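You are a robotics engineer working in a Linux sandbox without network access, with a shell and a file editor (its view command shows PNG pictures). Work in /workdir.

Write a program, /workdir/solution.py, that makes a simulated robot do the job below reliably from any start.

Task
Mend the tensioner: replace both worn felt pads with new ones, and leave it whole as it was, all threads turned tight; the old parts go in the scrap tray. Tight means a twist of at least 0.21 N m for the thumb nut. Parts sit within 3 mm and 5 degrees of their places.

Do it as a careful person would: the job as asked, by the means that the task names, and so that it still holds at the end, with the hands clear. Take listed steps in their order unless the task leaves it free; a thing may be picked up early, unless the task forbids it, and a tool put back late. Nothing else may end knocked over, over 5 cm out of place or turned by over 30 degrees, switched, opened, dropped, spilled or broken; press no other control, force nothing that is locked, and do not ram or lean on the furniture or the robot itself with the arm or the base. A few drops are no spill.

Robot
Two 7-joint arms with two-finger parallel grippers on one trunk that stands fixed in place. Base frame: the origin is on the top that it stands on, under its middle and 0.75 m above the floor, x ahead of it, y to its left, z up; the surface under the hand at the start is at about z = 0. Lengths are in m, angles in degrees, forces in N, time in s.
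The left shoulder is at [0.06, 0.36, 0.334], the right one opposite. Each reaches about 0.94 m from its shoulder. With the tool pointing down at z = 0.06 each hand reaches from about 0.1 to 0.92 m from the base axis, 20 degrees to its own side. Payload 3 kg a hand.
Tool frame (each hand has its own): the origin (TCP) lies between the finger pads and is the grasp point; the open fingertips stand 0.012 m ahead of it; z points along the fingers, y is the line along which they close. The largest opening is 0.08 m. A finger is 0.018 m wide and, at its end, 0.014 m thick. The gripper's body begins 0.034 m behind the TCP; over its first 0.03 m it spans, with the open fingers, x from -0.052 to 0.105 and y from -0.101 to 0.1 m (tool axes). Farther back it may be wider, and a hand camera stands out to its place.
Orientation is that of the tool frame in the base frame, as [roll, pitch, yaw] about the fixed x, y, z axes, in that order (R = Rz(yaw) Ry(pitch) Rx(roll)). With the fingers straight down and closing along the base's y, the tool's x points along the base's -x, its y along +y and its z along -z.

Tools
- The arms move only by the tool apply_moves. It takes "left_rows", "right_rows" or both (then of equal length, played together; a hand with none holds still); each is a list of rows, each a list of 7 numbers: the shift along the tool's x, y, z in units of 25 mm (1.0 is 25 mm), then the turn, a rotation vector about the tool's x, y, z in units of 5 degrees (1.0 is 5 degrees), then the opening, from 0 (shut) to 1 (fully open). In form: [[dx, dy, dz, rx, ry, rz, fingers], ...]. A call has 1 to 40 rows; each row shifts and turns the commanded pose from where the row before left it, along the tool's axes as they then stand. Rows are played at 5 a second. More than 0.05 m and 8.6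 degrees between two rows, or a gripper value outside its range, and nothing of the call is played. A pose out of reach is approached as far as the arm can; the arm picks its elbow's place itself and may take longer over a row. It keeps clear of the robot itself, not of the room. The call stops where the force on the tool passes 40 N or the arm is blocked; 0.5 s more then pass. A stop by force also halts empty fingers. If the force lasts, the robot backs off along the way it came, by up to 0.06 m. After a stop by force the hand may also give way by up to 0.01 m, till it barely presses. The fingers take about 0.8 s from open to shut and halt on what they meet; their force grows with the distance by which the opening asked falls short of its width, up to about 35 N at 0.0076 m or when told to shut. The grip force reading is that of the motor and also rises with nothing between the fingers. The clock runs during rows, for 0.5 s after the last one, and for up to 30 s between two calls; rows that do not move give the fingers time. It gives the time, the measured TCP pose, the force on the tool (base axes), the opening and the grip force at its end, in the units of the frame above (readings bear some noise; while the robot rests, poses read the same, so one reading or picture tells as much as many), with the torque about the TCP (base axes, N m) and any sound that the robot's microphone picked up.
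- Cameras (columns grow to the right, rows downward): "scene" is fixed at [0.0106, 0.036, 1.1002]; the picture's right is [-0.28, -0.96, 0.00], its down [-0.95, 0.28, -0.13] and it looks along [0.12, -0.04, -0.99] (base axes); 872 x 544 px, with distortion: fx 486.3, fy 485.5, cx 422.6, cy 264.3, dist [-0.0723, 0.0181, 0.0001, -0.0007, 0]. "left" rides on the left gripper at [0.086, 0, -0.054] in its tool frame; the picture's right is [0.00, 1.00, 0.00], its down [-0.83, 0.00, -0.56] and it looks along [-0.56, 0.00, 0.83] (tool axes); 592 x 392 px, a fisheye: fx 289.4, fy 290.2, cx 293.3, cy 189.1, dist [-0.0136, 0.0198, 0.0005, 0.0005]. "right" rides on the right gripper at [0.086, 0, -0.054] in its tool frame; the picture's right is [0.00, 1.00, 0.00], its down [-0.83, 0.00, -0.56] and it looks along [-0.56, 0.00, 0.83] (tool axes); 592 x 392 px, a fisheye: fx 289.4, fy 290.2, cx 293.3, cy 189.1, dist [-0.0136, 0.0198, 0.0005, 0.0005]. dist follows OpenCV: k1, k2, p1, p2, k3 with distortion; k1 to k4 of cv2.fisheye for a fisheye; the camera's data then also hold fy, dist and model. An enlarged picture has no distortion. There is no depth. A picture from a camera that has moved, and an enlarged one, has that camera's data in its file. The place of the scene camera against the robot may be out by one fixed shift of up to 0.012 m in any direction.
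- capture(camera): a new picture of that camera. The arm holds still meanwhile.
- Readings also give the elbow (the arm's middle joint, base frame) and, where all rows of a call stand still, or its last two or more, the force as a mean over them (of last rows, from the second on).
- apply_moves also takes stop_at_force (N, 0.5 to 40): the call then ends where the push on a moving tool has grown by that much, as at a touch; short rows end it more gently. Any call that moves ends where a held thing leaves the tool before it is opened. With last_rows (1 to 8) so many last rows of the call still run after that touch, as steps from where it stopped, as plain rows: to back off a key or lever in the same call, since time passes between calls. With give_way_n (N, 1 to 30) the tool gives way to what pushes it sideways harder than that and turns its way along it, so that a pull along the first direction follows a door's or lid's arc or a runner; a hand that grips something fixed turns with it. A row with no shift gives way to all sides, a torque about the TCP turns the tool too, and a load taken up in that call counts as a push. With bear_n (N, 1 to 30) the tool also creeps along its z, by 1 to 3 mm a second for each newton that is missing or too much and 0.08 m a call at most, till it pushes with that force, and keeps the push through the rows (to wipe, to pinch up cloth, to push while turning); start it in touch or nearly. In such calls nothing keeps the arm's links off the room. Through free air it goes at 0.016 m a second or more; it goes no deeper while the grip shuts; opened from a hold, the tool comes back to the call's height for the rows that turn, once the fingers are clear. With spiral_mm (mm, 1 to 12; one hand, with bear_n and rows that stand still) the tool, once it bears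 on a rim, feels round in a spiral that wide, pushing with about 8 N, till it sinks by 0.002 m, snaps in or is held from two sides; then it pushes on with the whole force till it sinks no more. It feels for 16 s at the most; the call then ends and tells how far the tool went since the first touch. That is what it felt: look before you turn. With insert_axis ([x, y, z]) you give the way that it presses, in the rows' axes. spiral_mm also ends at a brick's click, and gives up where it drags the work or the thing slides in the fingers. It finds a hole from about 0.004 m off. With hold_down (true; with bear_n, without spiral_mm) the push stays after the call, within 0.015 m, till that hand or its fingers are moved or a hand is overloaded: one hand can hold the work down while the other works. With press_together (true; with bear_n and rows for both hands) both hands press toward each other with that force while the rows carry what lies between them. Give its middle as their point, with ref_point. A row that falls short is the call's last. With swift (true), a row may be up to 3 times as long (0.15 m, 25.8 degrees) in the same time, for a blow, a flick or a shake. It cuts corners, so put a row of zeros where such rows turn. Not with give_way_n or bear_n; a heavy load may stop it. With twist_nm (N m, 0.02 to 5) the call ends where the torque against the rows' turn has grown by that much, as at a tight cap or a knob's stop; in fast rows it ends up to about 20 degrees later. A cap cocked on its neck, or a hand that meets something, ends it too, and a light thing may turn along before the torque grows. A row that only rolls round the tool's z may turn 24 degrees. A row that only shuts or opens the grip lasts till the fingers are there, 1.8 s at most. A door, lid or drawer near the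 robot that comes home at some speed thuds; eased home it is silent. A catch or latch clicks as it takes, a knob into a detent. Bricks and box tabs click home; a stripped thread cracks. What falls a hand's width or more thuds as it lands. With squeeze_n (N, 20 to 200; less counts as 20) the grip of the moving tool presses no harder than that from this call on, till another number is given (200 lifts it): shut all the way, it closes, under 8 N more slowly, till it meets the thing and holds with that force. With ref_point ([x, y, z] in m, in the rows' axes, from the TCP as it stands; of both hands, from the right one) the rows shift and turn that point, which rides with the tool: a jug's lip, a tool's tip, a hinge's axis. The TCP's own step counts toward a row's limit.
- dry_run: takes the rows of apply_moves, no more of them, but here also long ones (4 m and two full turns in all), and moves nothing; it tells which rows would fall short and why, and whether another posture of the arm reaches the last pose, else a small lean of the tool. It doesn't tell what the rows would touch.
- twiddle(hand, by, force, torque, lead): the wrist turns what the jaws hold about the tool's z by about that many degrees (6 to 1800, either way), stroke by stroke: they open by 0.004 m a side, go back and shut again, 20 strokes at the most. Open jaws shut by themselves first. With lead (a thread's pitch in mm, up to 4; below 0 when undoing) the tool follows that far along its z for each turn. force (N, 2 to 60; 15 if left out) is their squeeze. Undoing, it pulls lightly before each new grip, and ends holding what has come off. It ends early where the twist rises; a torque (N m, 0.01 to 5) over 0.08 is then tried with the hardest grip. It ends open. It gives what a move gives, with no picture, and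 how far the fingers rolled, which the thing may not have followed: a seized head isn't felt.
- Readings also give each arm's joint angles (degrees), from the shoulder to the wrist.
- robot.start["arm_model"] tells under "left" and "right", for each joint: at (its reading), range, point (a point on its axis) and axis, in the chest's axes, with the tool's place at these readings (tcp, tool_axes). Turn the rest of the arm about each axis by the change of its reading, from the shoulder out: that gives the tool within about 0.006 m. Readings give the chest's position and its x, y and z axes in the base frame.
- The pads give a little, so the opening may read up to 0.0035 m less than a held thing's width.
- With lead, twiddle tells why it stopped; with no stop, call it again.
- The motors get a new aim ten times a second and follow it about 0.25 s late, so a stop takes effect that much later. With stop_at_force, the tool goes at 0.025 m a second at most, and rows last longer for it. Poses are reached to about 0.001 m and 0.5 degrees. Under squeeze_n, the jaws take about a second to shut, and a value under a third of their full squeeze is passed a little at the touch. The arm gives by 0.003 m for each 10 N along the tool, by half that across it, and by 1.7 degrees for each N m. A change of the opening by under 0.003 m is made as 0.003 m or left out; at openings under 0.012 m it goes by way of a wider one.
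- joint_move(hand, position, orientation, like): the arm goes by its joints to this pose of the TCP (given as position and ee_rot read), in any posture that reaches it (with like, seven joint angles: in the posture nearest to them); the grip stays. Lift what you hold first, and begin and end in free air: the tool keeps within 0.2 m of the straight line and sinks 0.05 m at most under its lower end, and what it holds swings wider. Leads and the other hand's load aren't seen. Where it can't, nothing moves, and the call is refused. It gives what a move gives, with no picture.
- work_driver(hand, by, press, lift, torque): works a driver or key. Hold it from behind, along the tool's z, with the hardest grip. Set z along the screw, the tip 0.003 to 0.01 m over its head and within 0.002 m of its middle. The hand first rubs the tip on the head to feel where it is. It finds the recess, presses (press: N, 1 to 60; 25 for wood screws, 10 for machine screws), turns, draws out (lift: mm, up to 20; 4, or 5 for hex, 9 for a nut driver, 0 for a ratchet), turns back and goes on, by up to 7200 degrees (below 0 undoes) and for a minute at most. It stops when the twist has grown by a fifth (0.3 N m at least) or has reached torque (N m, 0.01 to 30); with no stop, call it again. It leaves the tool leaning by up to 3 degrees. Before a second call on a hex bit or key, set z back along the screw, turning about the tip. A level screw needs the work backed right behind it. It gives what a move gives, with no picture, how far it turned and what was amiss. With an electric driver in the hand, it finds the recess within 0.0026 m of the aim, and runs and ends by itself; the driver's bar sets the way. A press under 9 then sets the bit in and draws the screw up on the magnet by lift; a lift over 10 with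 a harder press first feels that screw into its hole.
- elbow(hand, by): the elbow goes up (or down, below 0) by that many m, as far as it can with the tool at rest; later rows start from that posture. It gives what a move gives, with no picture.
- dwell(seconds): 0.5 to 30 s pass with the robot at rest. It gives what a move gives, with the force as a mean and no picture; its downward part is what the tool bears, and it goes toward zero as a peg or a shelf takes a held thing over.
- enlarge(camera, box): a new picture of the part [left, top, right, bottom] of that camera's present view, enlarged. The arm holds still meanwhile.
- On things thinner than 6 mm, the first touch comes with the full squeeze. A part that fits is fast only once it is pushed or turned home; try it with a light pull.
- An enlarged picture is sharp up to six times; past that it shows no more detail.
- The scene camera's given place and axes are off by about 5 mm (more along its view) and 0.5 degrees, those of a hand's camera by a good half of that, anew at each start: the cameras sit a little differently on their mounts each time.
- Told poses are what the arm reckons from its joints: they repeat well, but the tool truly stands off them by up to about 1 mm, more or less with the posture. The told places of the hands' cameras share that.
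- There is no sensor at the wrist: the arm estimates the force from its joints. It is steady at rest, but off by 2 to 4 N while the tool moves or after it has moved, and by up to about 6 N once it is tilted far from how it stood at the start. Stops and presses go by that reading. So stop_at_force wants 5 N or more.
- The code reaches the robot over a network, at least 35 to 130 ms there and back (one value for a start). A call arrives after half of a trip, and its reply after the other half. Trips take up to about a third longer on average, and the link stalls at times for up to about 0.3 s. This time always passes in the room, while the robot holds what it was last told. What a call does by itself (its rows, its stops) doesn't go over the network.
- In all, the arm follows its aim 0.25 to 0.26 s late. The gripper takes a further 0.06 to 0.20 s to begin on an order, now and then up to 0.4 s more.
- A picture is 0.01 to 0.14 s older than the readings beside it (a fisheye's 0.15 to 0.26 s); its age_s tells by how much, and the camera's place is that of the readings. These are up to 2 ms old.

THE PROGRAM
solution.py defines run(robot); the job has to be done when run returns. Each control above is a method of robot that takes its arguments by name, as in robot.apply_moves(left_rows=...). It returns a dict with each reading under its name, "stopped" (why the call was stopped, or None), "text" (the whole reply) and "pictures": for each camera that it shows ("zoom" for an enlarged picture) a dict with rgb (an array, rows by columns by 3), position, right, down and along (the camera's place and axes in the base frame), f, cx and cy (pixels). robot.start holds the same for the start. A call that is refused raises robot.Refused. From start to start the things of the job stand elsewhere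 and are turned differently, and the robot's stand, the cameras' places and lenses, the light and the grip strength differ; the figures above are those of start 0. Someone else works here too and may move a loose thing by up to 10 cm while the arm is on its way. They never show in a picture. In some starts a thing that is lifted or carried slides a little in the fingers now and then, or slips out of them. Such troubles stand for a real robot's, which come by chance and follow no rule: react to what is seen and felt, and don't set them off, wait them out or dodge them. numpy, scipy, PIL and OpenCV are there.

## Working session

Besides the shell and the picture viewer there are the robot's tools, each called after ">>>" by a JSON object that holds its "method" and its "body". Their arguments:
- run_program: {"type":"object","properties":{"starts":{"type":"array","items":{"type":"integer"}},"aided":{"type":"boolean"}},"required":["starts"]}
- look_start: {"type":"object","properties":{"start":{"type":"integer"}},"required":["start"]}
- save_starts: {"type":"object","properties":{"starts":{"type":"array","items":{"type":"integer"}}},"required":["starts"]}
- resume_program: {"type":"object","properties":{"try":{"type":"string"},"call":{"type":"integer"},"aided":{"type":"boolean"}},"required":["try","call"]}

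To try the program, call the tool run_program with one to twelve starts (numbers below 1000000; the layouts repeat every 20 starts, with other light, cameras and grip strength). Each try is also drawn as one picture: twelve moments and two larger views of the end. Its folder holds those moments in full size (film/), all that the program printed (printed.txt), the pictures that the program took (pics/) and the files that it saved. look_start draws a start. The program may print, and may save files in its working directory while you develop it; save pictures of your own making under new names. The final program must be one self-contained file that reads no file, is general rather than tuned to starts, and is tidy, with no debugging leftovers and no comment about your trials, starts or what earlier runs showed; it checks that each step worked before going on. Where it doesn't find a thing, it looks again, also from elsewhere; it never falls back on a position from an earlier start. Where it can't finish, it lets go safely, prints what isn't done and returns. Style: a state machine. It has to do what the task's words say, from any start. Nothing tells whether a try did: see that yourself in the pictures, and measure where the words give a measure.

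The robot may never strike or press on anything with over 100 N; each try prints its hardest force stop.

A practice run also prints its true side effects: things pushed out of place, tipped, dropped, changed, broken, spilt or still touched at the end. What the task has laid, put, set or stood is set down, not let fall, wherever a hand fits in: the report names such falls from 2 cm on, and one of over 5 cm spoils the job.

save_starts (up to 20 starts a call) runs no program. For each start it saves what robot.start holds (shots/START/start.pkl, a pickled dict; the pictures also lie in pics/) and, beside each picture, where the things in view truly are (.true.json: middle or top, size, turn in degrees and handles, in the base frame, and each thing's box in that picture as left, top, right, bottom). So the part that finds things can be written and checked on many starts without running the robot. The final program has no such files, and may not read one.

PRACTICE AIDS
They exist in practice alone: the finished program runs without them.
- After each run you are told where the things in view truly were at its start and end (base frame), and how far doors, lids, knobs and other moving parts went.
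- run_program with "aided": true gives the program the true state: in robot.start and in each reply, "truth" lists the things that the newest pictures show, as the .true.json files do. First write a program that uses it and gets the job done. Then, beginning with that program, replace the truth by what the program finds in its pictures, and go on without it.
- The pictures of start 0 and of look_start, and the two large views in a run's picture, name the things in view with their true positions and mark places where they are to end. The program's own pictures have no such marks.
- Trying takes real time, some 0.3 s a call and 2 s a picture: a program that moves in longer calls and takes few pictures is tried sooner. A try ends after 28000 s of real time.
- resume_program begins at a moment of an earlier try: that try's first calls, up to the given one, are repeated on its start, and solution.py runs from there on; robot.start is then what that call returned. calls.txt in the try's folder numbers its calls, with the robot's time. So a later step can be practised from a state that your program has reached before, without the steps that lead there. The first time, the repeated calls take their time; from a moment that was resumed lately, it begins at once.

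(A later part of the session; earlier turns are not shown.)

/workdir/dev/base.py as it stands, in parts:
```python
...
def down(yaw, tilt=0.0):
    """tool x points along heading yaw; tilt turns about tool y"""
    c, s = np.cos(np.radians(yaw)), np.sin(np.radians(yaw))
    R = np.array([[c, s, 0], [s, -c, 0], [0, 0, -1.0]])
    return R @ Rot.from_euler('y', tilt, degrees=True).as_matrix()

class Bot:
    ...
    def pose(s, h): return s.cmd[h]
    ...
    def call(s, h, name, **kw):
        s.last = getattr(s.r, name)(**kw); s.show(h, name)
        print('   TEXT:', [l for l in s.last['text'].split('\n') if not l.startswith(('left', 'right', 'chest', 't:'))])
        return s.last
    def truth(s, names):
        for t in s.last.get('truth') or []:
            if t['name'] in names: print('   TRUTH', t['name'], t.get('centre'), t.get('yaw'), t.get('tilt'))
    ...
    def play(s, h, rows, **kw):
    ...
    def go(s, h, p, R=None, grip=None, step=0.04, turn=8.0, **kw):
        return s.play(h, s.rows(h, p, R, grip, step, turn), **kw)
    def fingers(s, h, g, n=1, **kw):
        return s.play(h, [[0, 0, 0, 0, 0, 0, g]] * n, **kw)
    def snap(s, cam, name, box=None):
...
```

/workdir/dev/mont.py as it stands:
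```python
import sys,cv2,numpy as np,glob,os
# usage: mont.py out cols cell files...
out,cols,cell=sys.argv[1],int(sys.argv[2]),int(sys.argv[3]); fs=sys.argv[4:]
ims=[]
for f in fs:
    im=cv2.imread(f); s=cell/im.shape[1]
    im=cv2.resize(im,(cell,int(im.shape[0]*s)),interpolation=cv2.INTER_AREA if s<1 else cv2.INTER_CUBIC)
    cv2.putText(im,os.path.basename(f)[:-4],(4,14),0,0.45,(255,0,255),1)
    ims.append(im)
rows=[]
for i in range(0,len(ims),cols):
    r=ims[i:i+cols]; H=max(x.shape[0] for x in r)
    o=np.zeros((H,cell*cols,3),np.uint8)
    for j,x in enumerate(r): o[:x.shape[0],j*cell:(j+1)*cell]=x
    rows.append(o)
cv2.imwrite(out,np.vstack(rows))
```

View /workdir/pics/a.png

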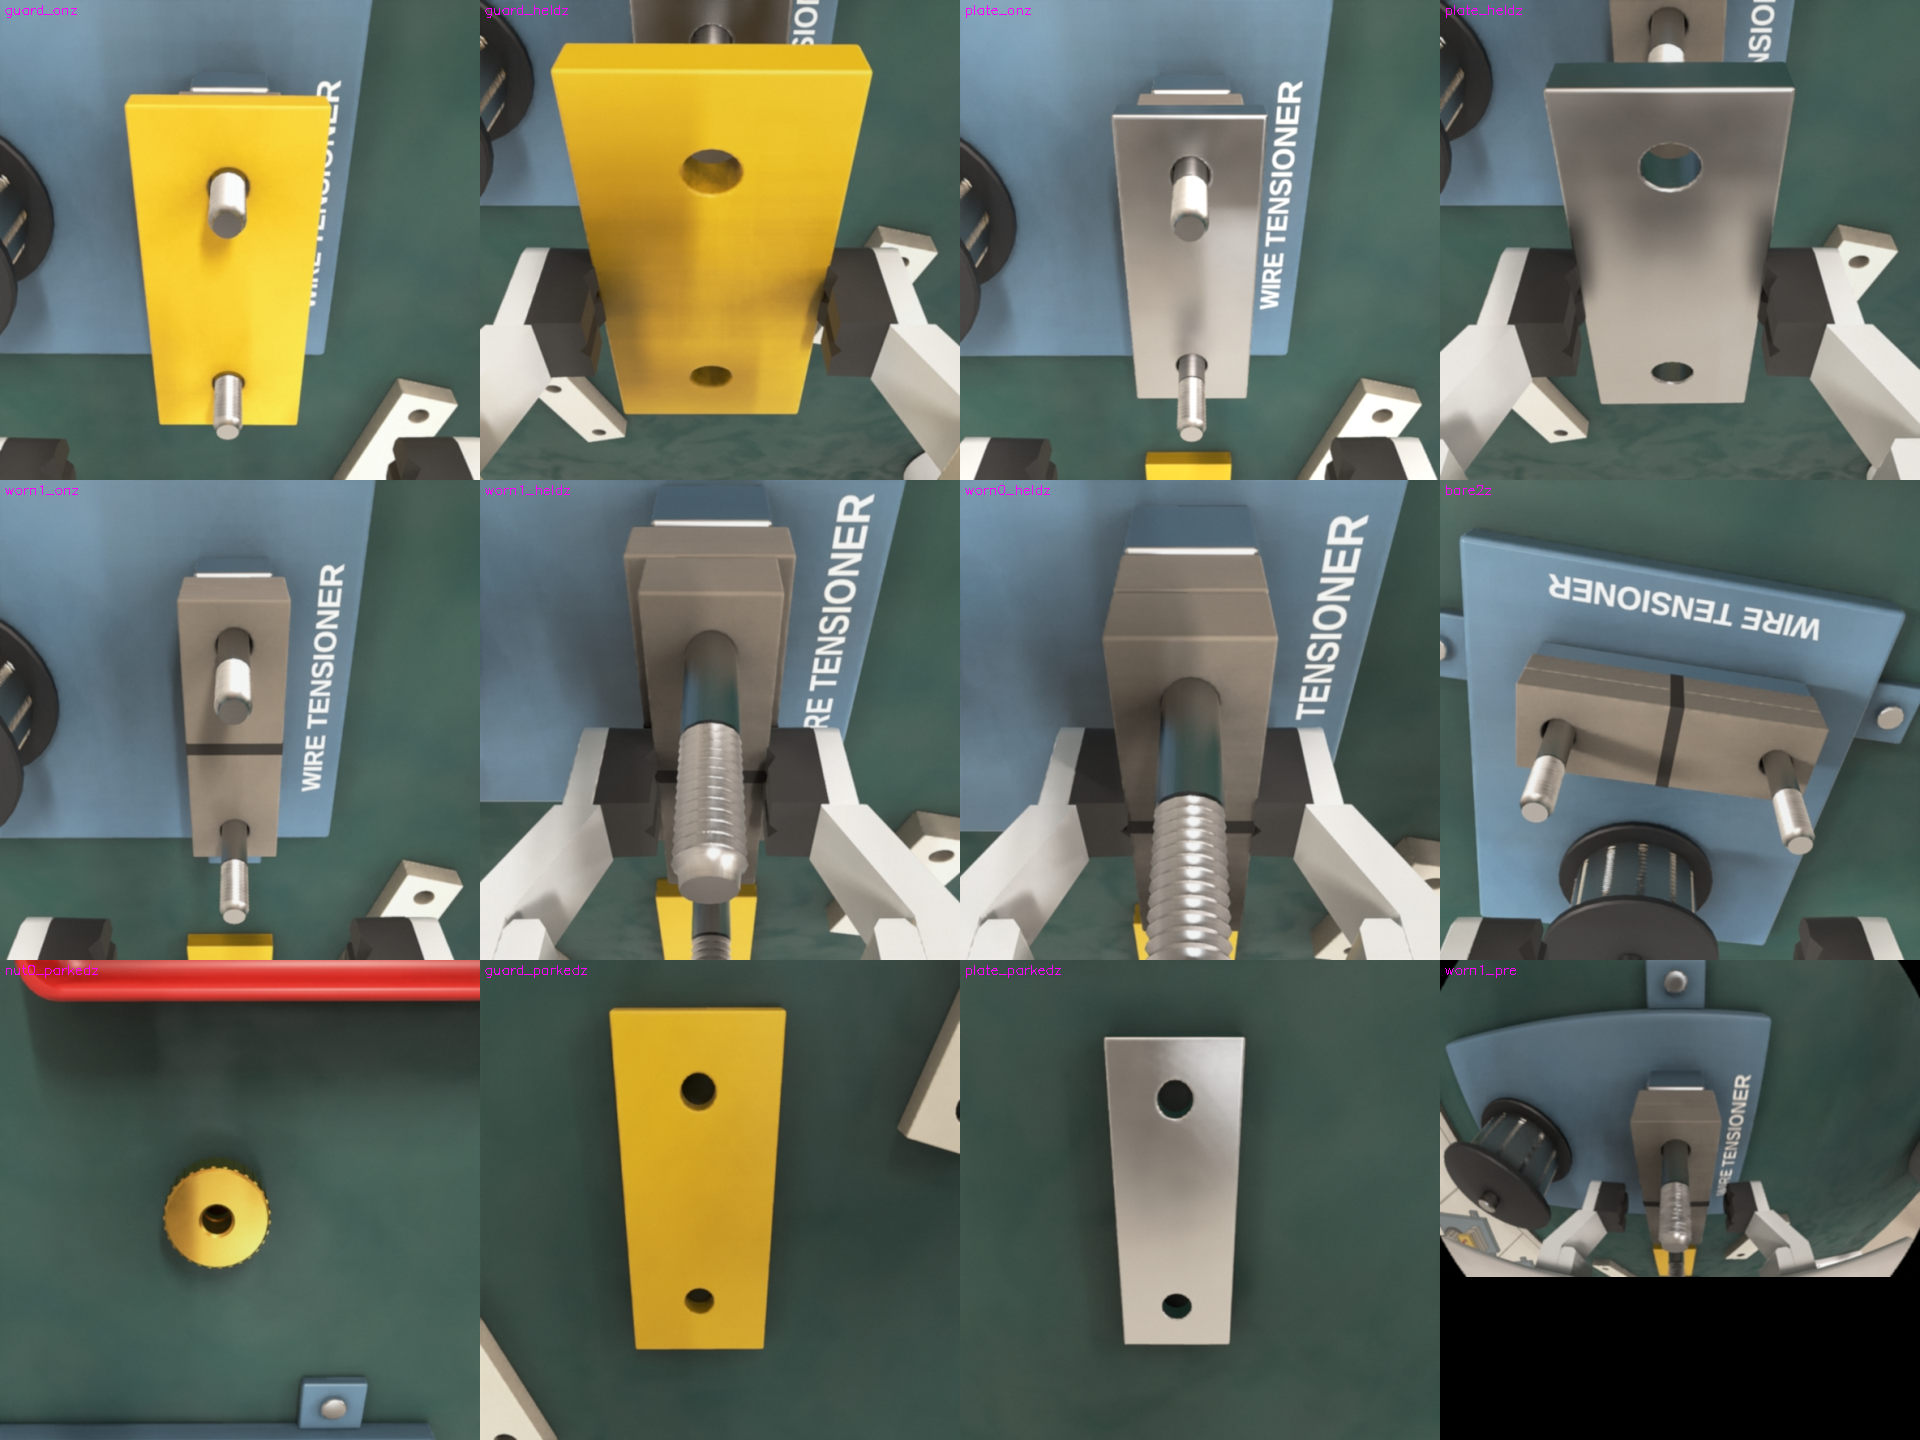

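```bash
cd /workdir; awk '$2>265 && $2<274' runs/009_start1/calls.txt; cat > dev/e6.py <<'EOF'
h = 'right'
def find(b, name):
    r = b.r.capture(camera=h)
    return [t for t in r['truth'] if t['name'] == name and 'centre' in t]
def must(b):
    if b.last['stopped']: raise RuntimeError('stopped')
def setdown(b, xy, z, R, og, name):
    b.go(h, [xy[0], xy[1], 0.08], R); must(b)
    b.go(h, [xy[0], xy[1], z + 0.008], R); must(b)
    b.go(h, [xy[0], xy[1], z - 0.006], R, step=0.002, stop_at_force=6)
    b.fingers(h, og)
    b.go(h, [xy[0], xy[1], 0.11], R); must(b)
    b.snap(h, name + '_parked')
def run(robot):
    b = Bot(robot)
    print(robot.start.keys())
    x, y = 0.287, -0.02
    R = down(-90)
    for name, zt, w, g in (('worn1', 0.048, 0.028, 0.026), ('worn0', 0.038, 0.028, 0.025)):
        b.go(h, [x, y, 0.125], R, grip=(w + 0.012) / 0.08)
        b.snap(h, name + '_onz', [180, 60, 410, 290])
        b.go(h, [x, y, 0.085], R)
        b.go(h, [x, y, zt + 0.0045], R, step=0.005, stop_at_force=8); must(b)
        b.fingers(h, g / 0.08)
        b.snap(h, name + '_gripz', [180, 140, 410, 370])
        b.go(h, [x, y, zt + 0.015], step=0.005, stop_at_force=12); must(b)
        b.go(h, [x, y, 0.105], step=0.005, stop_at_force=12); must(b)
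        b.snap(h, name + '_held'); b.snap(h, name + '_heldz', [180, 140, 410, 370])
        Rl = Rot.from_euler('y', 10, degrees=True).as_matrix() @ R
        b.go(h, [0.34, -0.15, 0.11], Rl)
        setdown(b, (0.332, y - 0.27), 0.0205 if name == 'worn1' else 0.0305, Rl, (w + 0.008) / 0.08, name)
        b.go(h, [0.34, -0.15, 0.125], R)
        b.call(h, 'elbow', hand=h, by=0.2)
        b.fingers(h, 0.5)
    b.go(h, [x, y, 0.125], R, grip=0.6)
    b.snap(h, 'bare'); b.snap(h, 'barez', [180, 60, 410, 290])
    b.go(h, [x, y, 0.125], down(-170))
    b.snap(h, 'bare2z', [180, 60, 410, 290])
    b.go(h, [x, y, 0.125], R)
    for name, pos, yaw, w, g, zb in (('new0', (0.374, 0.242), -72, 0.028, 0.026 / 0.08, 0.028), ('new1', (0.207, 0.12), -106, 0.028, 0.026 / 0.08, 0.038), ('plate', (0.27, 0.311), -90, 0.036, 0, 0.048), ('guard', (0.29, 0.18), -90, 0.044, 0, 0.056)):
        kind = {'n': 'felt pad', 'p': 'pressure plate', 'g': 'wire guard'}[name[0]]
        for z in (0.125, 0.06, 0.035):
            b.go(h, [*pos, z], down(yaw), grip=(w + 0.02) / 0.08); must(b)
            t = min(find(b, kind), key=lambda t: np.hypot(t['centre'][0] - pos[0], t['centre'][1] - pos[1]))
            print('TRUTH', t['centre'], t['yaw']); pos = t['centre'][:2]
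            b.snap(h, f'{name}_at{int(z*1000)}')
        b.go(h, [*pos, 0.0145], down(yaw), step=0.005, stop_at_force=8); must(b)
        b.fingers(h, g)
        b.go(h, [*pos, 0.11], down(yaw)); must(b)
        b.go(h, [x, y, 0.105], R); must(b)
        b.snap(h, name + '_overz', [180, 140, 410, 370])
        b.go(h, [x, y, zb + 0.011], R, step=0.005, stop_at_force=8)
        b.snap(h, name + '_inz', [180, 140, 410, 370])
        b.fingers(h, (w + 0.012) / 0.08)
        b.go(h, [x, y, 0.125], R); must(b)
        r = b.snap(h, name + '_donez', [180, 60, 410, 290]); b.last['truth'] = r['truth']; b.truth([kind])
EOF
cat dev/base.py dev/e6.py > solution.py
```

```text
108 265.2 s apply_moves
109 266.0 s apply_moves
110 266.1 s capture
111 267.3 s apply_moves
112 267.4 s capture
113 267.4 s enlarge
114 270.0 s apply_moves
115 270.1 s capture
116 270.2 s enlarge
117 271.2 s apply_moves
118 273.1 s apply_moves
119 273.4 s capture
```

>>> {"method": "resume_program", "body": {"try": "runs/009_start1", "call": 114, "aided": true}}

```text
start 1: the program ran to its end; ended at 382 s after 122 calls; force stops 1, the hardest at 40 N; side effects: none; picture: runs/010_start1/film.png
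truly, at the start (base frame, m): felt pad middle [0.374, 0.242, 0.005], turned 108.0 degrees; felt pad middle [0.207, 0.12, 0.005], turned -106.0 degrees; pressure plate middle [0.287, -0.02, 0.052], turned -90.0 degrees; wire guard middle [0.287, -0.02, 0.06], turned -90.0 degrees; thumb nut middle [0.287, 0.012, 0.072], turned -90.0 degrees; thumb nut middle [0.287, -0.052, 0.072], turned -90.0 degrees; worn felt pad middle [0.287, -0.02, 0.033], turned -90.0 degrees; worn felt pad middle [0.287, -0.02, 0.043], turned -90.0 degrees; scrap tray top [0.307, -0.31, 0.004], turned -90.0 degrees; leaflet middle [0.566, 0.032, 0.133], turned -87.0 degrees; stock carton middle [0.647, -0.54, 0.05], turned -87.0 degrees; scrap tray middle [0.307, -0.31, 0.014], turned -90.0 degrees
truly, at the end (base frame, m): felt pad middle [0.287, -0.019, 0.033], turned 90.0 degrees; felt pad middle [0.287, -0.02, 0.043], turned -90.0 degrees; pressure plate middle [0.287, -0.021, 0.068], turned -90.0 degrees; wire guard middle [0.287, -0.02, 0.076], turned -90.0 degrees; thumb nut middle [0.38, -0.19, 0.008], turned -15.0 degrees; thumb nut middle [0.328, -0.18, 0.008], turned -16.0 degrees; worn felt pad middle [0.329, -0.291, 0.019], turned -90.0 degrees; worn felt pad middle [0.332, -0.291, 0.009], turned -90.0 degrees; scrap tray top [0.312, -0.31, 0.004], turned -90.0 degrees; leaflet middle [0.566, 0.032, 0.133], turned -87.0 degrees; scrap tray middle [0.312, -0.31, 0.014], turned -90.0 degrees
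 -1.7, 1.3] M [0.38, -0.15, 0.03] op 0.0643 0.0 q [22.7, 33.6, 45.5, 117.5, -35.3, 43.3, 0.0] stop None
TRUTH [0.29, 0.18, 0.004] -90.0
 r t 370.7 [0.2888, 0.1802, 0.0596] [-179.9, -0.1, -89.6] err [-1.2  0.2 -0.4] [-0.1 -0.1  0.4] F [0.6, -1.0, 1.7] M [0.12, -0.02, 0.1] op 0.0643 0.0 q [26.9, 41.2, 39.8, 115.8, -42.8, 38.5, 4.5] stop None
TRUTH [0.29, 0.18, 0.004] -90.0
 r t 371.6 [0.2889, 0.1796, 0.0352] [-179.9, 0.0, -89.6] err [-1.1 -0.4  0.2] [ 0.  -0.1  0.4] F [-0.2, -1.3, 2.0] M [0.24, -0.23, 0.15] op 0.0643 0.0 q [28.8, 43.9, 37.2, 114.8, -44.9, 36.6, 5.8] stop None
TRUTH [0.29, 0.18, 0.004] -90.0
 r t 373.4 [0.2896, 0.1797, 0.0146] [-179.9, 0.0, -89.6] err [-0.4 -0.3  0.1] [ 0.  -0.1  0.4] F [-1.0, -1.7, 1.7] M [0.24, -0.16, 0.09] op 0.0643 0.0 q [30.4, 46.4, 35.1, 113.5, -46.6, 35.1, 6.8] stop None
 r t 375.2 [0.2897, 0.1797, 0.0143] [-179.9, 0.0, -89.6] err [-0.3 -0.3 -0.2] [ 0.  -0.1  0.4] F [-1.0, -1.8, 2.0] M [0.22, -0.16, 0.11] op 0.0426 44.6 q [30.4, 46.4, 35.1, 113.5, -46.6, 35.0, 6.7] stop None
 r t 376.4 [0.289, 0.1798, 0.1095] [-179.9, 0.0, -89.6] err [-1.  -0.2 -0.5] [ 0.  -0.1  0.4] F [-0.2, -1.6, 0.8] M [0.1, 0.0, 0.04] op 0.0426 43.7 q [23.7, 35.2, 44.1, 117.5, -37.0, 42.0, 1.0] stop None
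 r t 378.2 [0.2872, -0.0201, 0.1042] [-179.9, 0.0, -89.7] err [ 0.2 -0.1 -0.8] [ 0.  -0.1  0.3] F [-1.3, -0.7, 1.2] M [0.04, -0.19, 0.16] op 0.0426 44.0 q [-8.4, 10.9, 59.7, 153.7, -25.0, 22.7, -16.2] stop None
   TEXT: ['head pan, tilt: [-14.6, 67.1]', 'stops so far: 1, the hardest at 40 N', 'stopped in row 6 (right hand): the force on the tool passed its limit at 40 N (the readings are from after the stop); the commanded pose is now the measured one']
 r t 379.9 [0.2871, -0.0195, 0.0863] [-179.9, 0.0, -89.6] err [0. 0. 0.] [0. 0. 0.] F [0.4, -2.0, 1.3] M [0.24, 0.05, 0.13] op 0.0426 44.0 q [-1.6, 14.9, 51.2, 152.5, -33.8, 21.3, -9.8] stop stopped in row 6 (right hand): the force on the tool passed its limit at 40 N (the readings are from after the stop); the commanded pose is now the measured one
 r t 381.0 [0.287, -0.0195, 0.0861] [-179.9, 0.0, -89.6] err [-0.1  0.  -0.2] [0. 0. 0.] F [0.2, -2.1, 1.4] M [0.19, -0.01, 0.07] op 0.0556 0.1 q [-1.6, 15.0, 51.2, 152.5, -33.8, 21.3, -9.8] stop None
 r t 381.9 [0.2874, -0.0204, 0.1247] [179.9, 0.1, -90.2] err [ 0.4 -0.4 -0.3] [ 0.1  0.1 -0.2] F [-0.5, -1.0, 1.8] M [0.09, -0.04, 0.1] op 0.0556 0.0 q [-18.5, 3.9, 72.9, 154.7, -8.7, 24.3, -27.5] stop None
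   TRUTH wire guard [0.287, -0.02, 0.076] -90.0 0
```

```bash
cd /workdir; cat > dev/log.sh <<'EOF'
d=${1:-$(ls -d /workdir/runs/* | tail -1)}
sed -e 's/ stop None//' -e 's/, /,/g' $d/printed.txt | grep -v "TEXT: \['head pan,tilt: [^']*'\]$" | sed -e 's/\] \[[-0-9.,]*\] err/] err/' -e 's/err \(\[[^]]*\]\) \[[^]]*\]/e\1/' -e 's/stop stopped in/STOP/' | grep -v "TEXT.*changed by as much"
EOF
sh dev/log.sh | sed -e 's/ M \[[^]]*\]//' -e 's/\.[0-9],/,/6g' | cut -c1-150
```

```text
dict_keys(['stopped','text','t','left_position','left_ee_rot','left_contact_force','left_moment','left_opening','left_finger_force','left_joint angles
 r t 271.3 [0.2865,-0.0198,0.1254] e[-0.5  0.2  0.4] F [-1.9,-1.8,2.5] op 0.0403 0.1 q [10.5,1.4,45.4,154,-2,24,-31.8]
 r t 272.2 [0.287,-0.02,0.0854] e[0.  0.  0.4] F [-1.4,-0.9,2.0] op 0.0403 0.0 q [13.6,11.3,38.1,153,-22,19,-17.4]
 r t 274.2 [0.2867,-0.0193,0.0532] e[-0.3  0.7  0.7] F [-1.6,-1.7,1.5] op 0.0403 0.1 q [20.6,17.9,28.7,151,-33,15,-8.9]
   TEXT: ['head pan,tilt: [-14.6,67.1]','stopped in row 1 (right hand): the held thing left the tool; the commanded pose is now the measured one']
 r t 275.4 [0.2867,-0.0193,0.0533] e[0. 0. 0.] F [-1.7,-1.9,1.8] op 0.0254 4.9 q [20.6,17.8,28.7,151,-33,15,-9.0] STOP row 1 (right hand): the held th
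 r t 276.5 [0.2865,-0.0203,0.0631] e[-0.5 -0.3  0.1] F [-2.2,-0.7,0.1] op 0.0254 4.6 q [18.3,15.9,31.5,152,-30,16,-11.5]
 r t 278.9 [0.2871,-0.0205,0.1048] e[ 0.1 -0.5 -0.2] F [-1.3,-0.1,0.7] op 0.0254 4.5 q [9.9,6.7,43.7,154,-12,21,-24.4]
 r t 280.4 [0.3398,-0.1507,0.1103] e[-0.2 -0.7  0.3] F [-1.2,-0.4,1.5] op 0.0254 4.0 q [-3.7,-2.5,40.2,159,15,30,-67.4]
 r t 281.8 [0.3314,-0.2906,0.0808] e[-0.6 -0.6  0.8] F [-1.0,-1.9,0.5] op 0.0254 5.0 q [-12.2,-4.2,28.3,170,12,23,-86.1]
 r t 282.8 [0.332,-0.2903,0.0284] e[ 0.  -0.3 -0.1] F [-1.5,-1.8,-0.1] op 0.0254 5.1 q [-10.4,11.5,19.1,168,-11,11,-69.7]
 r t 284.7 [0.3324,-0.2908,0.0205] e[0. 0. 0.] F [-0.4,-2.3,0.6] op 0.0254 4.4 q [-8.1,13.5,16.1,167,-14,9,-68.0] STOP row 6 (right hand): the force o
 r t 285.7 [0.3323,-0.2907,0.0216] e[-0.1  0.1  1.1] F [0.6,-3.7,3.6] op 0.0365 0.1 q [-8.1,13.3,16.0,167,-14,9,-67.9]
 r t 286.9 [0.3314,-0.2894,0.1095] e[-0.6  0.6 -0.5] F [-1.9,-1.0,0.8] op 0.0365 0.1 q [-14.9,-13.1,33.7,170,19,31,-90.6]
 r t 288.5 [0.3393,-0.1493,0.1258] e[-0.7  0.7  0.8] F [-0.2,-1.1,2.0] op 0.0365 0.0 q [-5.9,-10.1,47.8,164,19,23,-66.2]
elbow r t 289.4 [0.3392,-0.1496,0.1256] e[-0.8  0.4  0.6] F [-0.2,-1.0,2.1] op 0.0365 0.1 q [-5.9,-10.1,47.7,164,19,23,-66.4]
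 r t 290.7 [0.3392,-0.1496,0.1256] e[-0.8  0.4  0.6] F [-0.3,-1.1,2.1] op 0.0405 0.1 q [-5.9,-10.1,47.7,164,19,23,-66.4]
 r t 292.0 [0.2858,-0.0187,0.1259] e[-1.2  1.3  0.9] F [-0.5,-0.6,1.7] op 0.0405 0.1 q [-5.4,2.1,61.0,154,-4,24,-30.0]
 r t 293.1 [0.2866,-0.0196,0.0855] e[-0.4  0.4  0.5] F [-1.3,-1.2,0.5] op 0.0405 0.0 q [3.1,13.7,47.2,152,-29,20,-12.1]
 r t 295.5 [0.2867,-0.019,0.0433] e[-0.3  1.   0.8] F [-1.4,0.0,1.2] op 0.0405 0.0 q [14.3,21.8,33.0,149,-44,16,-0.9]
   TEXT: ['head pan,tilt: [-14.6,67.1]','stopped in row 1 (right hand): the held thing left the tool; the commanded pose is now the measured one']
 r t 296.7 [0.2869,-0.019,0.0434] e[0. 0. 0.] F [-0.7,-0.2,1.5] op 0.025 5.9 q [14.3,21.8,32.9,149,-44,16,-0.9] STOP row 1 (right hand): the held thin
 r t 297.8 [0.2865,-0.0201,0.0528] e[-0.5 -0.1 -0.2] F [-0.9,-0.9,1.1] op 0.025 6.5 q [12.0,20.0,35.8,150,-41,17,-3.3]
 r t 300.6 [0.2864,-0.0201,0.1041] e[-0.6 -0.1 -0.9] F [-1.3,-1.6,0.1] op 0.025 6.1 q [-2.3,9.1,54.6,154,-19,21,-19.6]
 r t 302.2 [0.3389,-0.1505,0.1091] e[-1.1 -0.5 -0.9] F [-0.2,-0.6,2.1] op 0.025 6.1 q [-22.6,-3.4,59.9,159,18,31,-69.6]
 r t 303.6 [0.331,-0.2907,0.0796] e[-1.  -0.7 -0.4] F [-0.4,-0.3,1.9] op 0.025 6.2 q [-29.1,-4.9,46.7,170,16,23,-88.8]
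 r t 304.6 [0.3317,-0.2902,0.0381] e[-0.3 -0.2 -0.4] F [-1.7,-1.6,0.4] op 0.025 5.7 q [-28.1,10.2,34.3,168,-20,14,-63.8]
 r t 306.6 [0.3316,-0.2905,0.0308] e[0. 0. 0.] F [-2.6,-1.6,1.8] op 0.025 6.4 q [-24.8,12.4,29.7,167,-24,12,-60.8] STOP row 6 (right hand): the force 
 r t 307.5 [0.3316,-0.2905,0.0309] e[0.  0.  0.1] F [-2.7,-1.6,1.2] op 0.0359 0.1 q [-24.8,12.4,29.7,167,-24,12,-60.8]
 r t 308.6 [0.3321,-0.2898,0.1104] e[0.1 0.2 0.4] F [-0.3,-2.3,2.0] op 0.0359 0.2 q [-26.5,-15.4,47.3,170,27,33,-95.6]
 r t 310.2 [0.3399,-0.1494,0.1252] e[-0.1  0.6  0.2] F [-1.8,-2.8,2.1] op 0.0359 0.0 q [-17.7,-12.7,61.5,164,27,24,-72.4]
elbow r t 311.5 [0.3398,-0.1494,0.1252] e[-0.2  0.6  0.2] F [-2.0,-2.7,1.8] op 0.0359 0.1 q [-3.2,-9.4,44.5,164,17,22,-65.3]
 r t 312.5 [0.3398,-0.1494,0.1251] e[-0.2  0.6  0.1] F [-2.0,-2.6,1.9] op 0.0399 0.0 q [-3.2,-9.4,44.5,164,17,22,-65.3]
 r t 313.9 [0.2871,-0.0195,0.1251] e[0.1 0.5 0.1] F [-0.6,-2.1,0.7] op 0.0479 0.0 q [-1.1,2.0,56.6,154,-4,24,-30.0]
 r t 316.9 [0.2872,-0.02,0.1251] e[ 0.2 -0.   0.1] F [-1.3,-2.1,1.2] op 0.0479 0.1 q [4.4,1.6,51.2,154,-3,24,48.9]
 r t 319.8 [0.2876,-0.0196,0.1247] e[ 0.6  0.4 -0.3] F [-1.6,-1.2,0.4] op 0.0479 0.0 q [2.4,2.0,53.1,154,-4,24,-31.0]
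 r t 321.9 [0.3744,0.2424,0.1256] e[0.4 0.4 0.6] F [-1.5,-1.8,2.8] op 0.0479 0.0 q [30.5,44.5,38.0,95,-33,51,-26.1]
TRUTH [0.374,0.242,0.005] 108.0
 r t 323.1 [0.3741,0.242,0.0603] e[0.1 0.  0.3] F [-0.9,-0.8,3.1] op 0.0479 0.1 q [32.3,51.4,35.4,93,-38,47,-23.9]
TRUTH [0.374,0.242,0.005] 108.0
 r t 324.0 [0.3749,0.2417,0.0354] e[ 0.9 -0.3  0.4] F [-0.7,-1.1,1.7] op 0.0479 0.0 q [33.3,54.0,33.8,92,-39,45,-23.4]
TRUTH [0.374,0.242,0.005] 108.0
 r t 325.9 [0.3748,0.2419,0.0154] e[ 0.8 -0.1  0.9] F [-1.2,0.4,2.3] op 0.0479 0.1 q [34.3,56.2,32.6,91,-39,44,-23.1]
 r t 326.9 [0.3748,0.2419,0.0153] e[ 0.8 -0.1  0.8] F [-1.3,0.5,2.3] op 0.0265 1.8 q [34.3,56.2,32.6,91,-39,44,-23.1]
 r t 328.2 [0.3743,0.2424,0.1107] e[0.3 0.4 0.7] F [-0.3,-0.4,0.0] op 0.0265 2.5 q [30.7,46.1,37.6,94,-34,51,-25.6]
 r t 330.2 [0.2875,-0.0206,0.1051] e[ 0.5 -0.6  0.1] F [-1.6,-2.3,-0.1] op 0.0265 2.3 q [1.5,7.9,51.2,154,-17,21,-20.6]
 r t 333.7 [0.2875,-0.0197,0.0401] e[0.5 0.3 1.1] F [-1.3,-3.8,5.9] op 0.0265 2.5 q [17.8,21.6,29.7,149,-43,15,-1.2]
 r t 335.2 [0.2874,-0.0197,0.04] e[0.4 0.3 1. ] F [-0.2,-2.9,1.9] op 0.0403 0.0 q [17.8,21.6,29.7,149,-43,15,-1.2]
 r t 336.5 [0.2872,-0.0199,0.1256] e[0.2 0.1 0.6] F [-1.4,-1.6,1.1] op 0.0403 0.0 q [-2.7,1.8,58.2,154,-4,24,-30.7]
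   TRUTH felt pad [0.288,-0.019,0.033] 90.0 0
   TRUTH felt pad [0.207,0.12,0.005] -106.0 0
 r t 338.2 [0.2069,0.1206,0.1248] e[-0.1  0.6 -0.2] F [-1.5,-1.0,1.6] op 0.0483 0.0 q [24.2,19.5,46.7,135,-26,33,18.4]
TRUTH [0.207,0.12,0.005] -106.0
 r t 339.4 [0.208,0.1207,0.0606] e[1.  0.7 0.6] F [-1.0,-0.2,0.5] op 0.0483 0.0 q [32.4,28.9,36.0,133,-38,27,26.2]
TRUTH [0.207,0.12,0.005] -106.0
 r t 340.3 [0.2072,0.1205,0.0356] e[0.2 0.5 0.6] F [-0.6,0.1,0.8] op 0.0483 0.0 q [35.6,32.3,32.1,132,-42,25,29.1]
TRUTH [0.207,0.12,0.005] -106.0
 r t 342.1 [0.2073,0.1206,0.0152] e[0.3 0.6 0.7] F [-1.0,-1.6,1.2] op 0.0483 0.1 q [38.1,35.2,29.0,131,-45,23,31.1]
 r t 343.3 [0.2086,0.1204,0.0155] e[1.6 0.4 1. ] F [-1.3,-1.8,1.3] op 0.0254 5.0 q [37.9,35.1,29.0,131,-45,23,31.0]
 r t 344.5 [0.2071,0.1198,0.11] e[ 0.1 -0.2 -0. ] F [-1.2,-1.2,1.7] op 0.0254 4.2 q [25.2,21.9,44.9,135,-30,31,20.7]
 r t 346.2 [0.2878,-0.0208,0.1049] e[ 0.8 -0.8 -0.1] F [-0.7,-2.1,-0.2] op 0.0254 4.9 q [-2.4,8.8,54.7,154,-19,22,-19.7]
 r t 349.6 [0.2872,-0.0197,0.0513] e[0. 0. 0.] F [-1.2,-1.1,1.1] op 0.0254 4.9 q [12.6,20.2,35.2,150,-42,17,-2.7] STOP row 12 (right hand): the force 
 r t 350.7 [0.2872,-0.0196,0.0513] e[0.  0.1 0. ] F [-1.2,-1.1,1.2] op 0.0403 0.0 q [12.6,20.2,35.2,150,-42,17,-2.7]
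 r t 351.7 [0.2874,-0.0207,0.1251] e[ 0.4 -0.7  0.1] F [0.1,-1.1,-0.3] op 0.0403 0.1 q [-8.4,2.1,63.7,155,-4,23,-30.6]
   TRUTH felt pad [0.287,-0.019,0.033] 90.0 0
   TRUTH felt pad [0.287,-0.02,0.043] -90.0 0
 r t 354.3 [0.27,0.31,0.1258] e[ 0.  -1.   0.8] F [-0.4,-1.2,0.4] op 0.0565 0.1 q [41.9,48.7,38.8,88,-35,55,1.7]
TRUTH [0.27,0.311,0.004] -90.0
 r t 355.5 [0.2705,0.311,0.0616] e[0.5 0.  1.6] F [-0.5,-1.4,1.1] op 0.0565 0.1 q [43.5,55.4,36.5,86,-39,50,3.4]
TRUTH [0.27,0.311,0.004] -90.0
 r t 356.5 [0.2702,0.3109,0.037] e[ 0.2 -0.1  2. ] F [-1.7,-2.3,2.1] op 0.0565 0.0 q [44.6,57.8,35.0,85,-40,49,3.8]
TRUTH [0.27,0.311,0.004] -90.0
 r t 358.2 [0.2697,0.3109,0.016] e[-0.3 -0.1  1.5] F [-1.6,-1.7,1.0] op 0.0565 0.0 q [45.5,60.0,33.9,84,-40,47,4.0]
 r t 359.4 [0.27,0.3108,0.0162] e[ 0.  -0.2  1.7] F [-1.2,-3.0,1.0] op 0.0353 44.1 q [45.5,60.0,33.9,84,-40,47,4.0]
 r t 360.7 [0.2697,0.3106,0.111] e[-0.3 -0.4  1. ] F [-1.8,-0.9,-0.7] op 0.0353 43.6 q [42.4,50.1,38.2,88,-35,54,2.1]
 r t 363.1 [0.2869,-0.0203,0.1053] e[-0.1 -0.3  0.3] F [-0.2,-1.2,-0.7] op 0.0353 44.1 q [-7.2,9.8,58.8,154,-22,22,-17.3]
 r t 365.2 [0.2872,-0.0205,0.0801] e[0. 0. 0.] F [-0.6,-0.8,1.4] op 0.0353 43.7 q [1.7,15.6,47.4,152,-35,19,-8.5] STOP row 7 (right hand): the force o
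 r t 366.5 [0.2872,-0.0205,0.0801] e[0. 0. 0.] F [-0.7,-0.7,2.9] op 0.0483 0.0 q [1.7,15.5,47.3,152,-35,19,-8.5]
 r t 367.5 [0.2875,-0.0203,0.1244] e[ 0.5 -0.3 -0.6] F [-0.5,-1.6,2.1] op 0.0483 0.1 q [-15.0,3.5,69.7,154,-7,24,-28.5]
   TRUTH pressure plate [0.287,-0.021,0.068] -90.0 0
 r t 369.5 [0.2892,0.1805,0.1245] e[-0.8  0.5 -0.5] F [0.0,-1.7,1.3] op 0.0643 0.0 q [22.7,33.6,45.5,117,-35,43,0.0]
TRUTH [0.29,0.18,0.004] -90.0
 r t 370.7 [0.2888,0.1802,0.0596] e[-1.2  0.2 -0.4] F [0.6,-1.0,1.7] op 0.0643 0.0 q [26.9,41.2,39.8,115,-42,38,4.5]
TRUTH [0.29,0.18,0.004] -90.0
 r t 371.6 [0.2889,0.1796,0.0352] e[-1.1 -0.4  0.2] F [-0.2,-1.3,2.0] op 0.0643 0.0 q [28.8,43.9,37.2,114,-44,36,5.8]
TRUTH [0.29,0.18,0.004] -90.0
 r t 373.4 [0.2896,0.1797,0.0146] e[-0.4 -0.3  0.1] F [-1.0,-1.7,1.7] op 0.0643 0.0 q [30.4,46.4,35.1,113,-46,35,6.8]
 r t 375.2 [0.2897,0.1797,0.0143] e[-0.3 -0.3 -0.2] F [-1.0,-1.8,2.0] op 0.0426 44.6 q [30.4,46.4,35.1,113,-46,35,6.7]
 r t 376.4 [0.289,0.1798,0.1095] e[-1.  -0.2 -0.5] F [-0.2,-1.6,0.8] op 0.0426 43.7 q [23.7,35.2,44.1,117,-37,42,1.0]
 r t 378.2 [0.2872,-0.0201,0.1042] e[ 0.2 -0.1 -0.8] F [-1.3,-0.7,1.2] op 0.0426 44.0 q [-8.4,10.9,59.7,153,-25,22,-16.2]
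   TEXT: ['head pan,tilt: [-14.6,67.1]','stops so far: 1,the hardest at 40 N','stopped in row 6 (right hand): the force on the tool passed its limit a
 r t 379.9 [0.2871,-0.0195,0.0863] e[0. 0. 0.] F [0.4,-2.0,1.3] op 0.0426 44.0 q [-1.6,14.9,51.2,152,-33,21,-9.8] STOP row 6 (right hand): the force o
 r t 381.0 [0.287,-0.0195,0.0861] e[-0.1  0.  -0.2] F [0.2,-2.1,1.4] op 0.0556 0.1 q [-1.6,15.0,51.2,152,-33,21,-9.8]
 r t 381.9 [0.2874,-0.0204,0.1247] e[ 0.4 -0.4 -0.3] F [-0.5,-1.0,1.8] op 0.0556 0.0 q [-18.5,3.9,72.9,154,-8,24,-27.5]
   TRUTH wire guard [0.287,-0.02,0.076] -90.0 0
```

```bash
cd /workdir/runs/010_start1;  python3 ../../dev/mont.py ../../pics/a.png 4 480 barez.png bare2z.png new0_overz.png new0_inz.png new1_donez.png plate_overz.png plate_inz.png plate_donez.png worn0_parked.png new0_at125.png new0_at60.png new0_at35.png
```

```text
(no output)
```

View /workdir/pics/a.png

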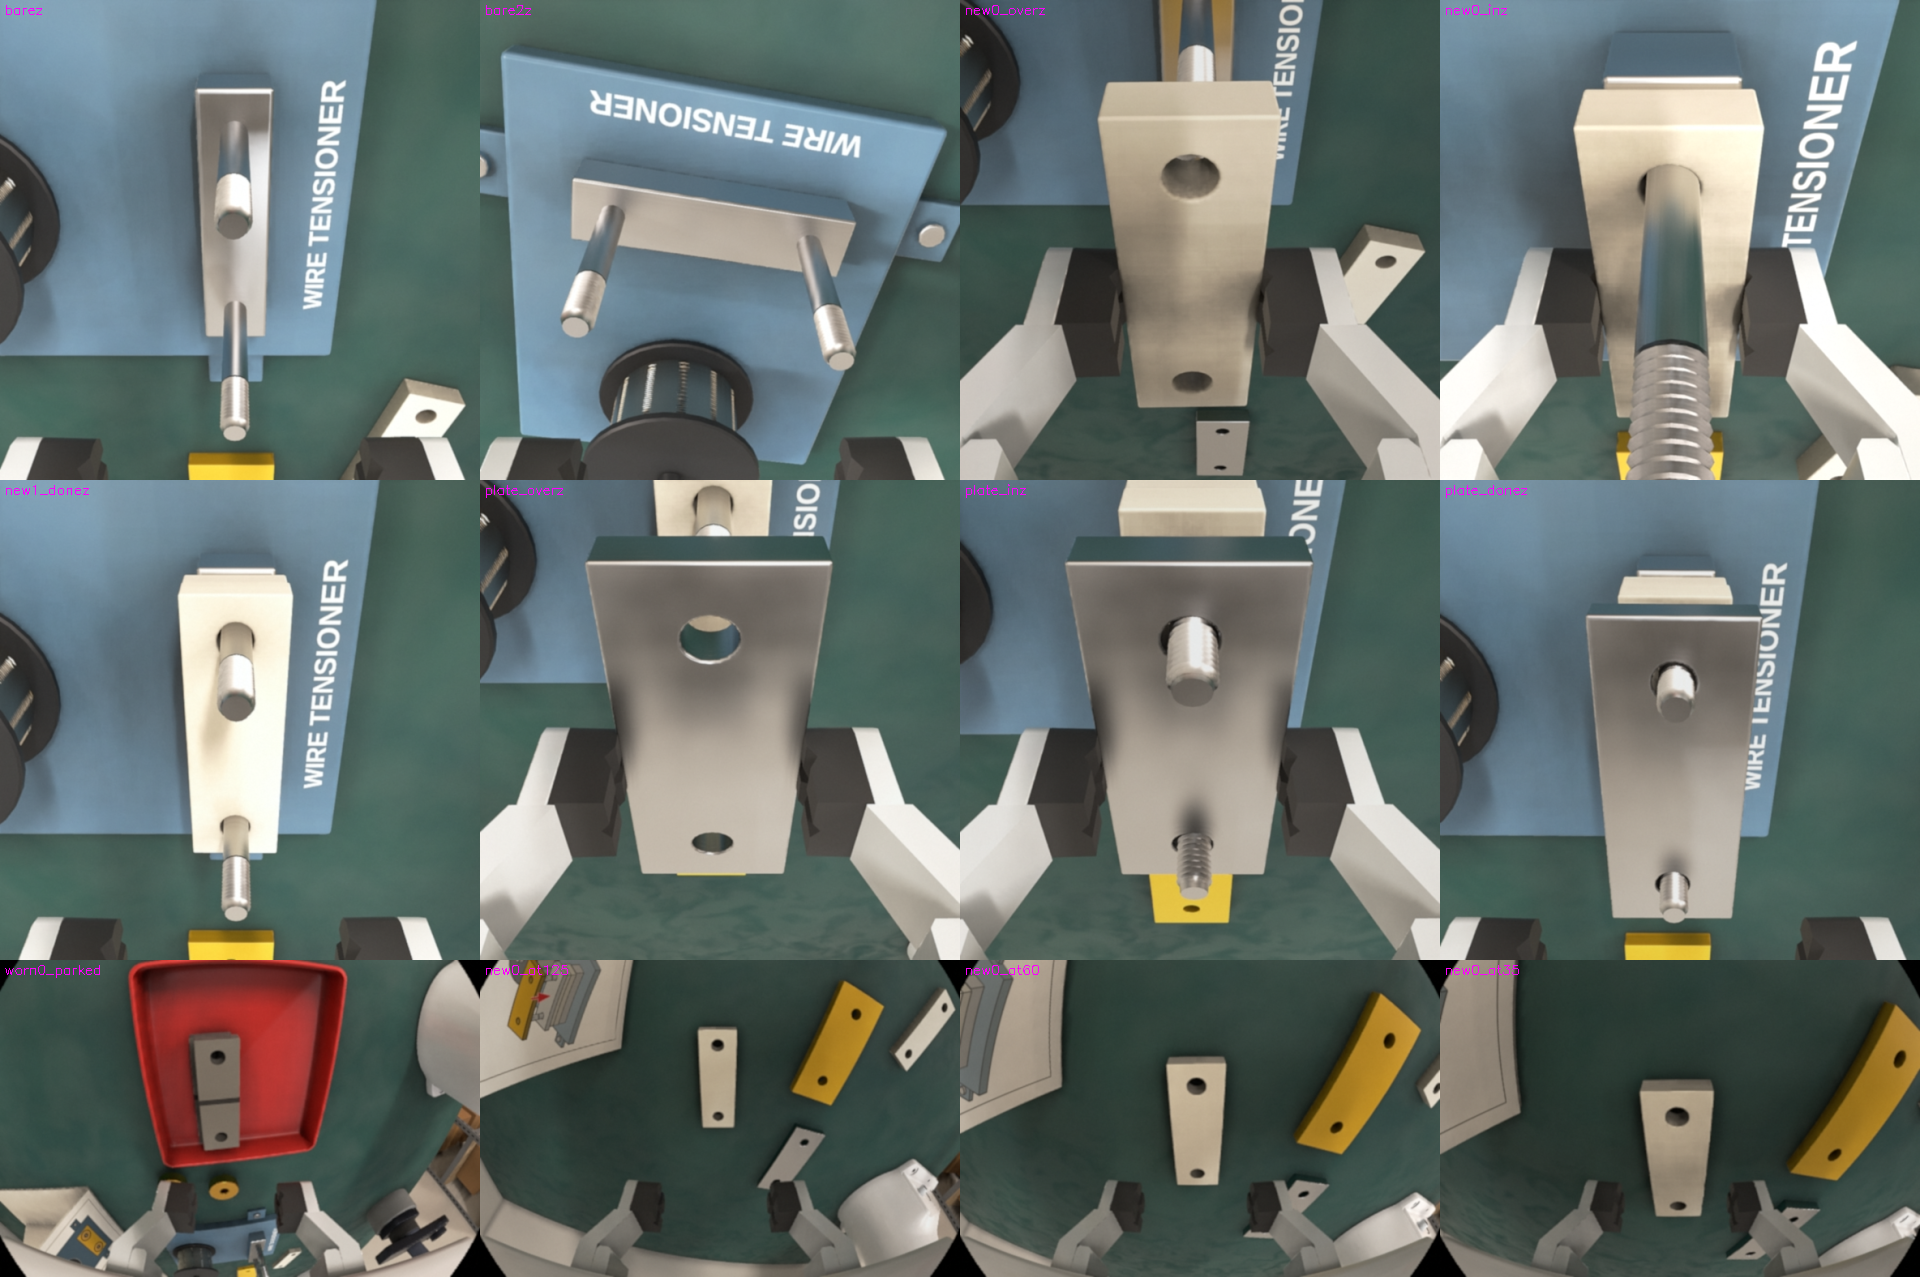

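```bash
cd /workdir; awk '$2>362 && $2<367' runs/010_start1/calls.txt; cat > dev/e7.py <<'EOF'
h = 'right'
def find(b, name):
    r = b.r.capture(camera=h)
    return [t for t in r['truth'] if t['name'] == name and 'centre' in t]
def must(b):
    if b.last['stopped']: raise RuntimeError('stopped')
def stroke(b, sign, dz, n=8, a=4.5, **kw):
    rows = [[0, 0, 0, 0, 0, 0, 0.5]] + [[0, 0, dz / 0.025, 0, 0, 0, 0.5]] + [[0, 0, 0, 0, 0, -sign * a, 0.5]] * n + [[0, 0, 0, 0, 0, 0, 0.5]] + [[0, 0, 0, 0, 0, 0, 0.0]]
    b.play(h, rows)
    return b.play(h, [[0, 0, 0, 0, 0, sign * a, 0.0]] * n, **kw)
def run(robot):
    b = Bot(robot); b.grip[h] = 0.0
    x, y = 0.287, -0.02
    R = down(-90)
    b.play(h, [[0, 0, 0, 0, 0, 0, 0]] * 3, bear_n=8, spiral_mm=2)
    print(b.last['text'])
    b.fingers(h, 0.6)
    b.go(h, [x, y, 0.125], R); must(b)
    print(find(b, 'pressure plate'))
    pos = (0.29, 0.18)
    b.go(h, [*pos, 0.125], R, grip=0.8); b.go(h, [*pos, 0.03]); b.go(h, [*pos, 0.0135], step=0.003, stop_at_force=8); b.fingers(h, 0)
    b.go(h, [*pos, 0.11]); b.go(h, [x, y, 0.105]); b.go(h, [x, y, 0.065], step=0.002, stop_at_force=6)
    b.fingers(h, 0.7); b.go(h, [x, y, 0.125]); print(find(b, 'wire guard'))
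    for i, (pos, sy) in enumerate((((0.328, -0.18), -0.032), ((0.38, -0.19), 0.032))):
        b.go(h, [*pos, 0.125], R, grip=0.6); b.go(h, [*pos, 0.04]); b.snap(h, f'nut{i}_at40'); b.go(h, [*pos, 0.017], step=0.003, stop_at_force=8); b.fingers(h, 0)
        b.go(h, [*pos, 0.115]); b.go(h, [x, y + sy, 0.11]); b.go(h, [x, y + sy, 0.11], down(-160))
        b.snap(h, f'nut{i}_over', [220, 200, 370, 350])
        b.go(h, [x, y + sy, 0.08], step=0.002, stop_at_force=6)
        b.snap(h, f'nut{i}_on', [220, 200, 370, 350])
        p, Rn = b.pose(h)
        b.go(h, p - [0, 0, 0.001])
        b.play(h, [[0, 0, 0, 0, 0, 0, 0.5], [0, 0, 0, 0, 0, 0, 0.5]] + [[0, 0, 0, 0, 0, 0, 0.0]])
        b.go(h, [x, y + sy, p[2] - 0.001], down(20), grip=0.5, turn=8.5) if False else None
        for k in range(16):
            stroke(b, 1, 0.000625 if k else 0, twist_nm=0.2 if i == 0 else 0.12) if k else b.play(h, [[0, 0, 0, 0, 0, -4.5, 0.0]] * 8 + [[0, 0, 0, 0, 0, 4.5, 0.0]] * 8)
            st = b.last['stopped']
            print('NUT', k, [(t['centre'], t['yaw']) for t in find(b, 'thumb nut') if abs(t['centre'][1] - y - sy) < 0.01])
            if st: break
        b.call(h, 'dwell', seconds=1)
        for k in range(4):
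            b.play(h, [[0, 0, 0, 0, 0, 0.4, 0.0]])
        print('NUT', [(t['centre'], t['yaw']) for t in find(b, 'thumb nut') if abs(t['centre'][1] - y - sy) < 0.01])
        b.fingers(h, 0.5)
        p, Rn = b.pose(h)
        b.go(h, [p[0], p[1], 0.125]); b.go(h, [p[0], p[1], 0.125], R)
EOF
cat dev/base.py dev/e7.py > solution.py
```

```text
211 363.1 s apply_moves
212 363.2 s enlarge
213 365.2 s apply_moves
214 365.5 s enlarge
215 366.5 s apply_moves
```

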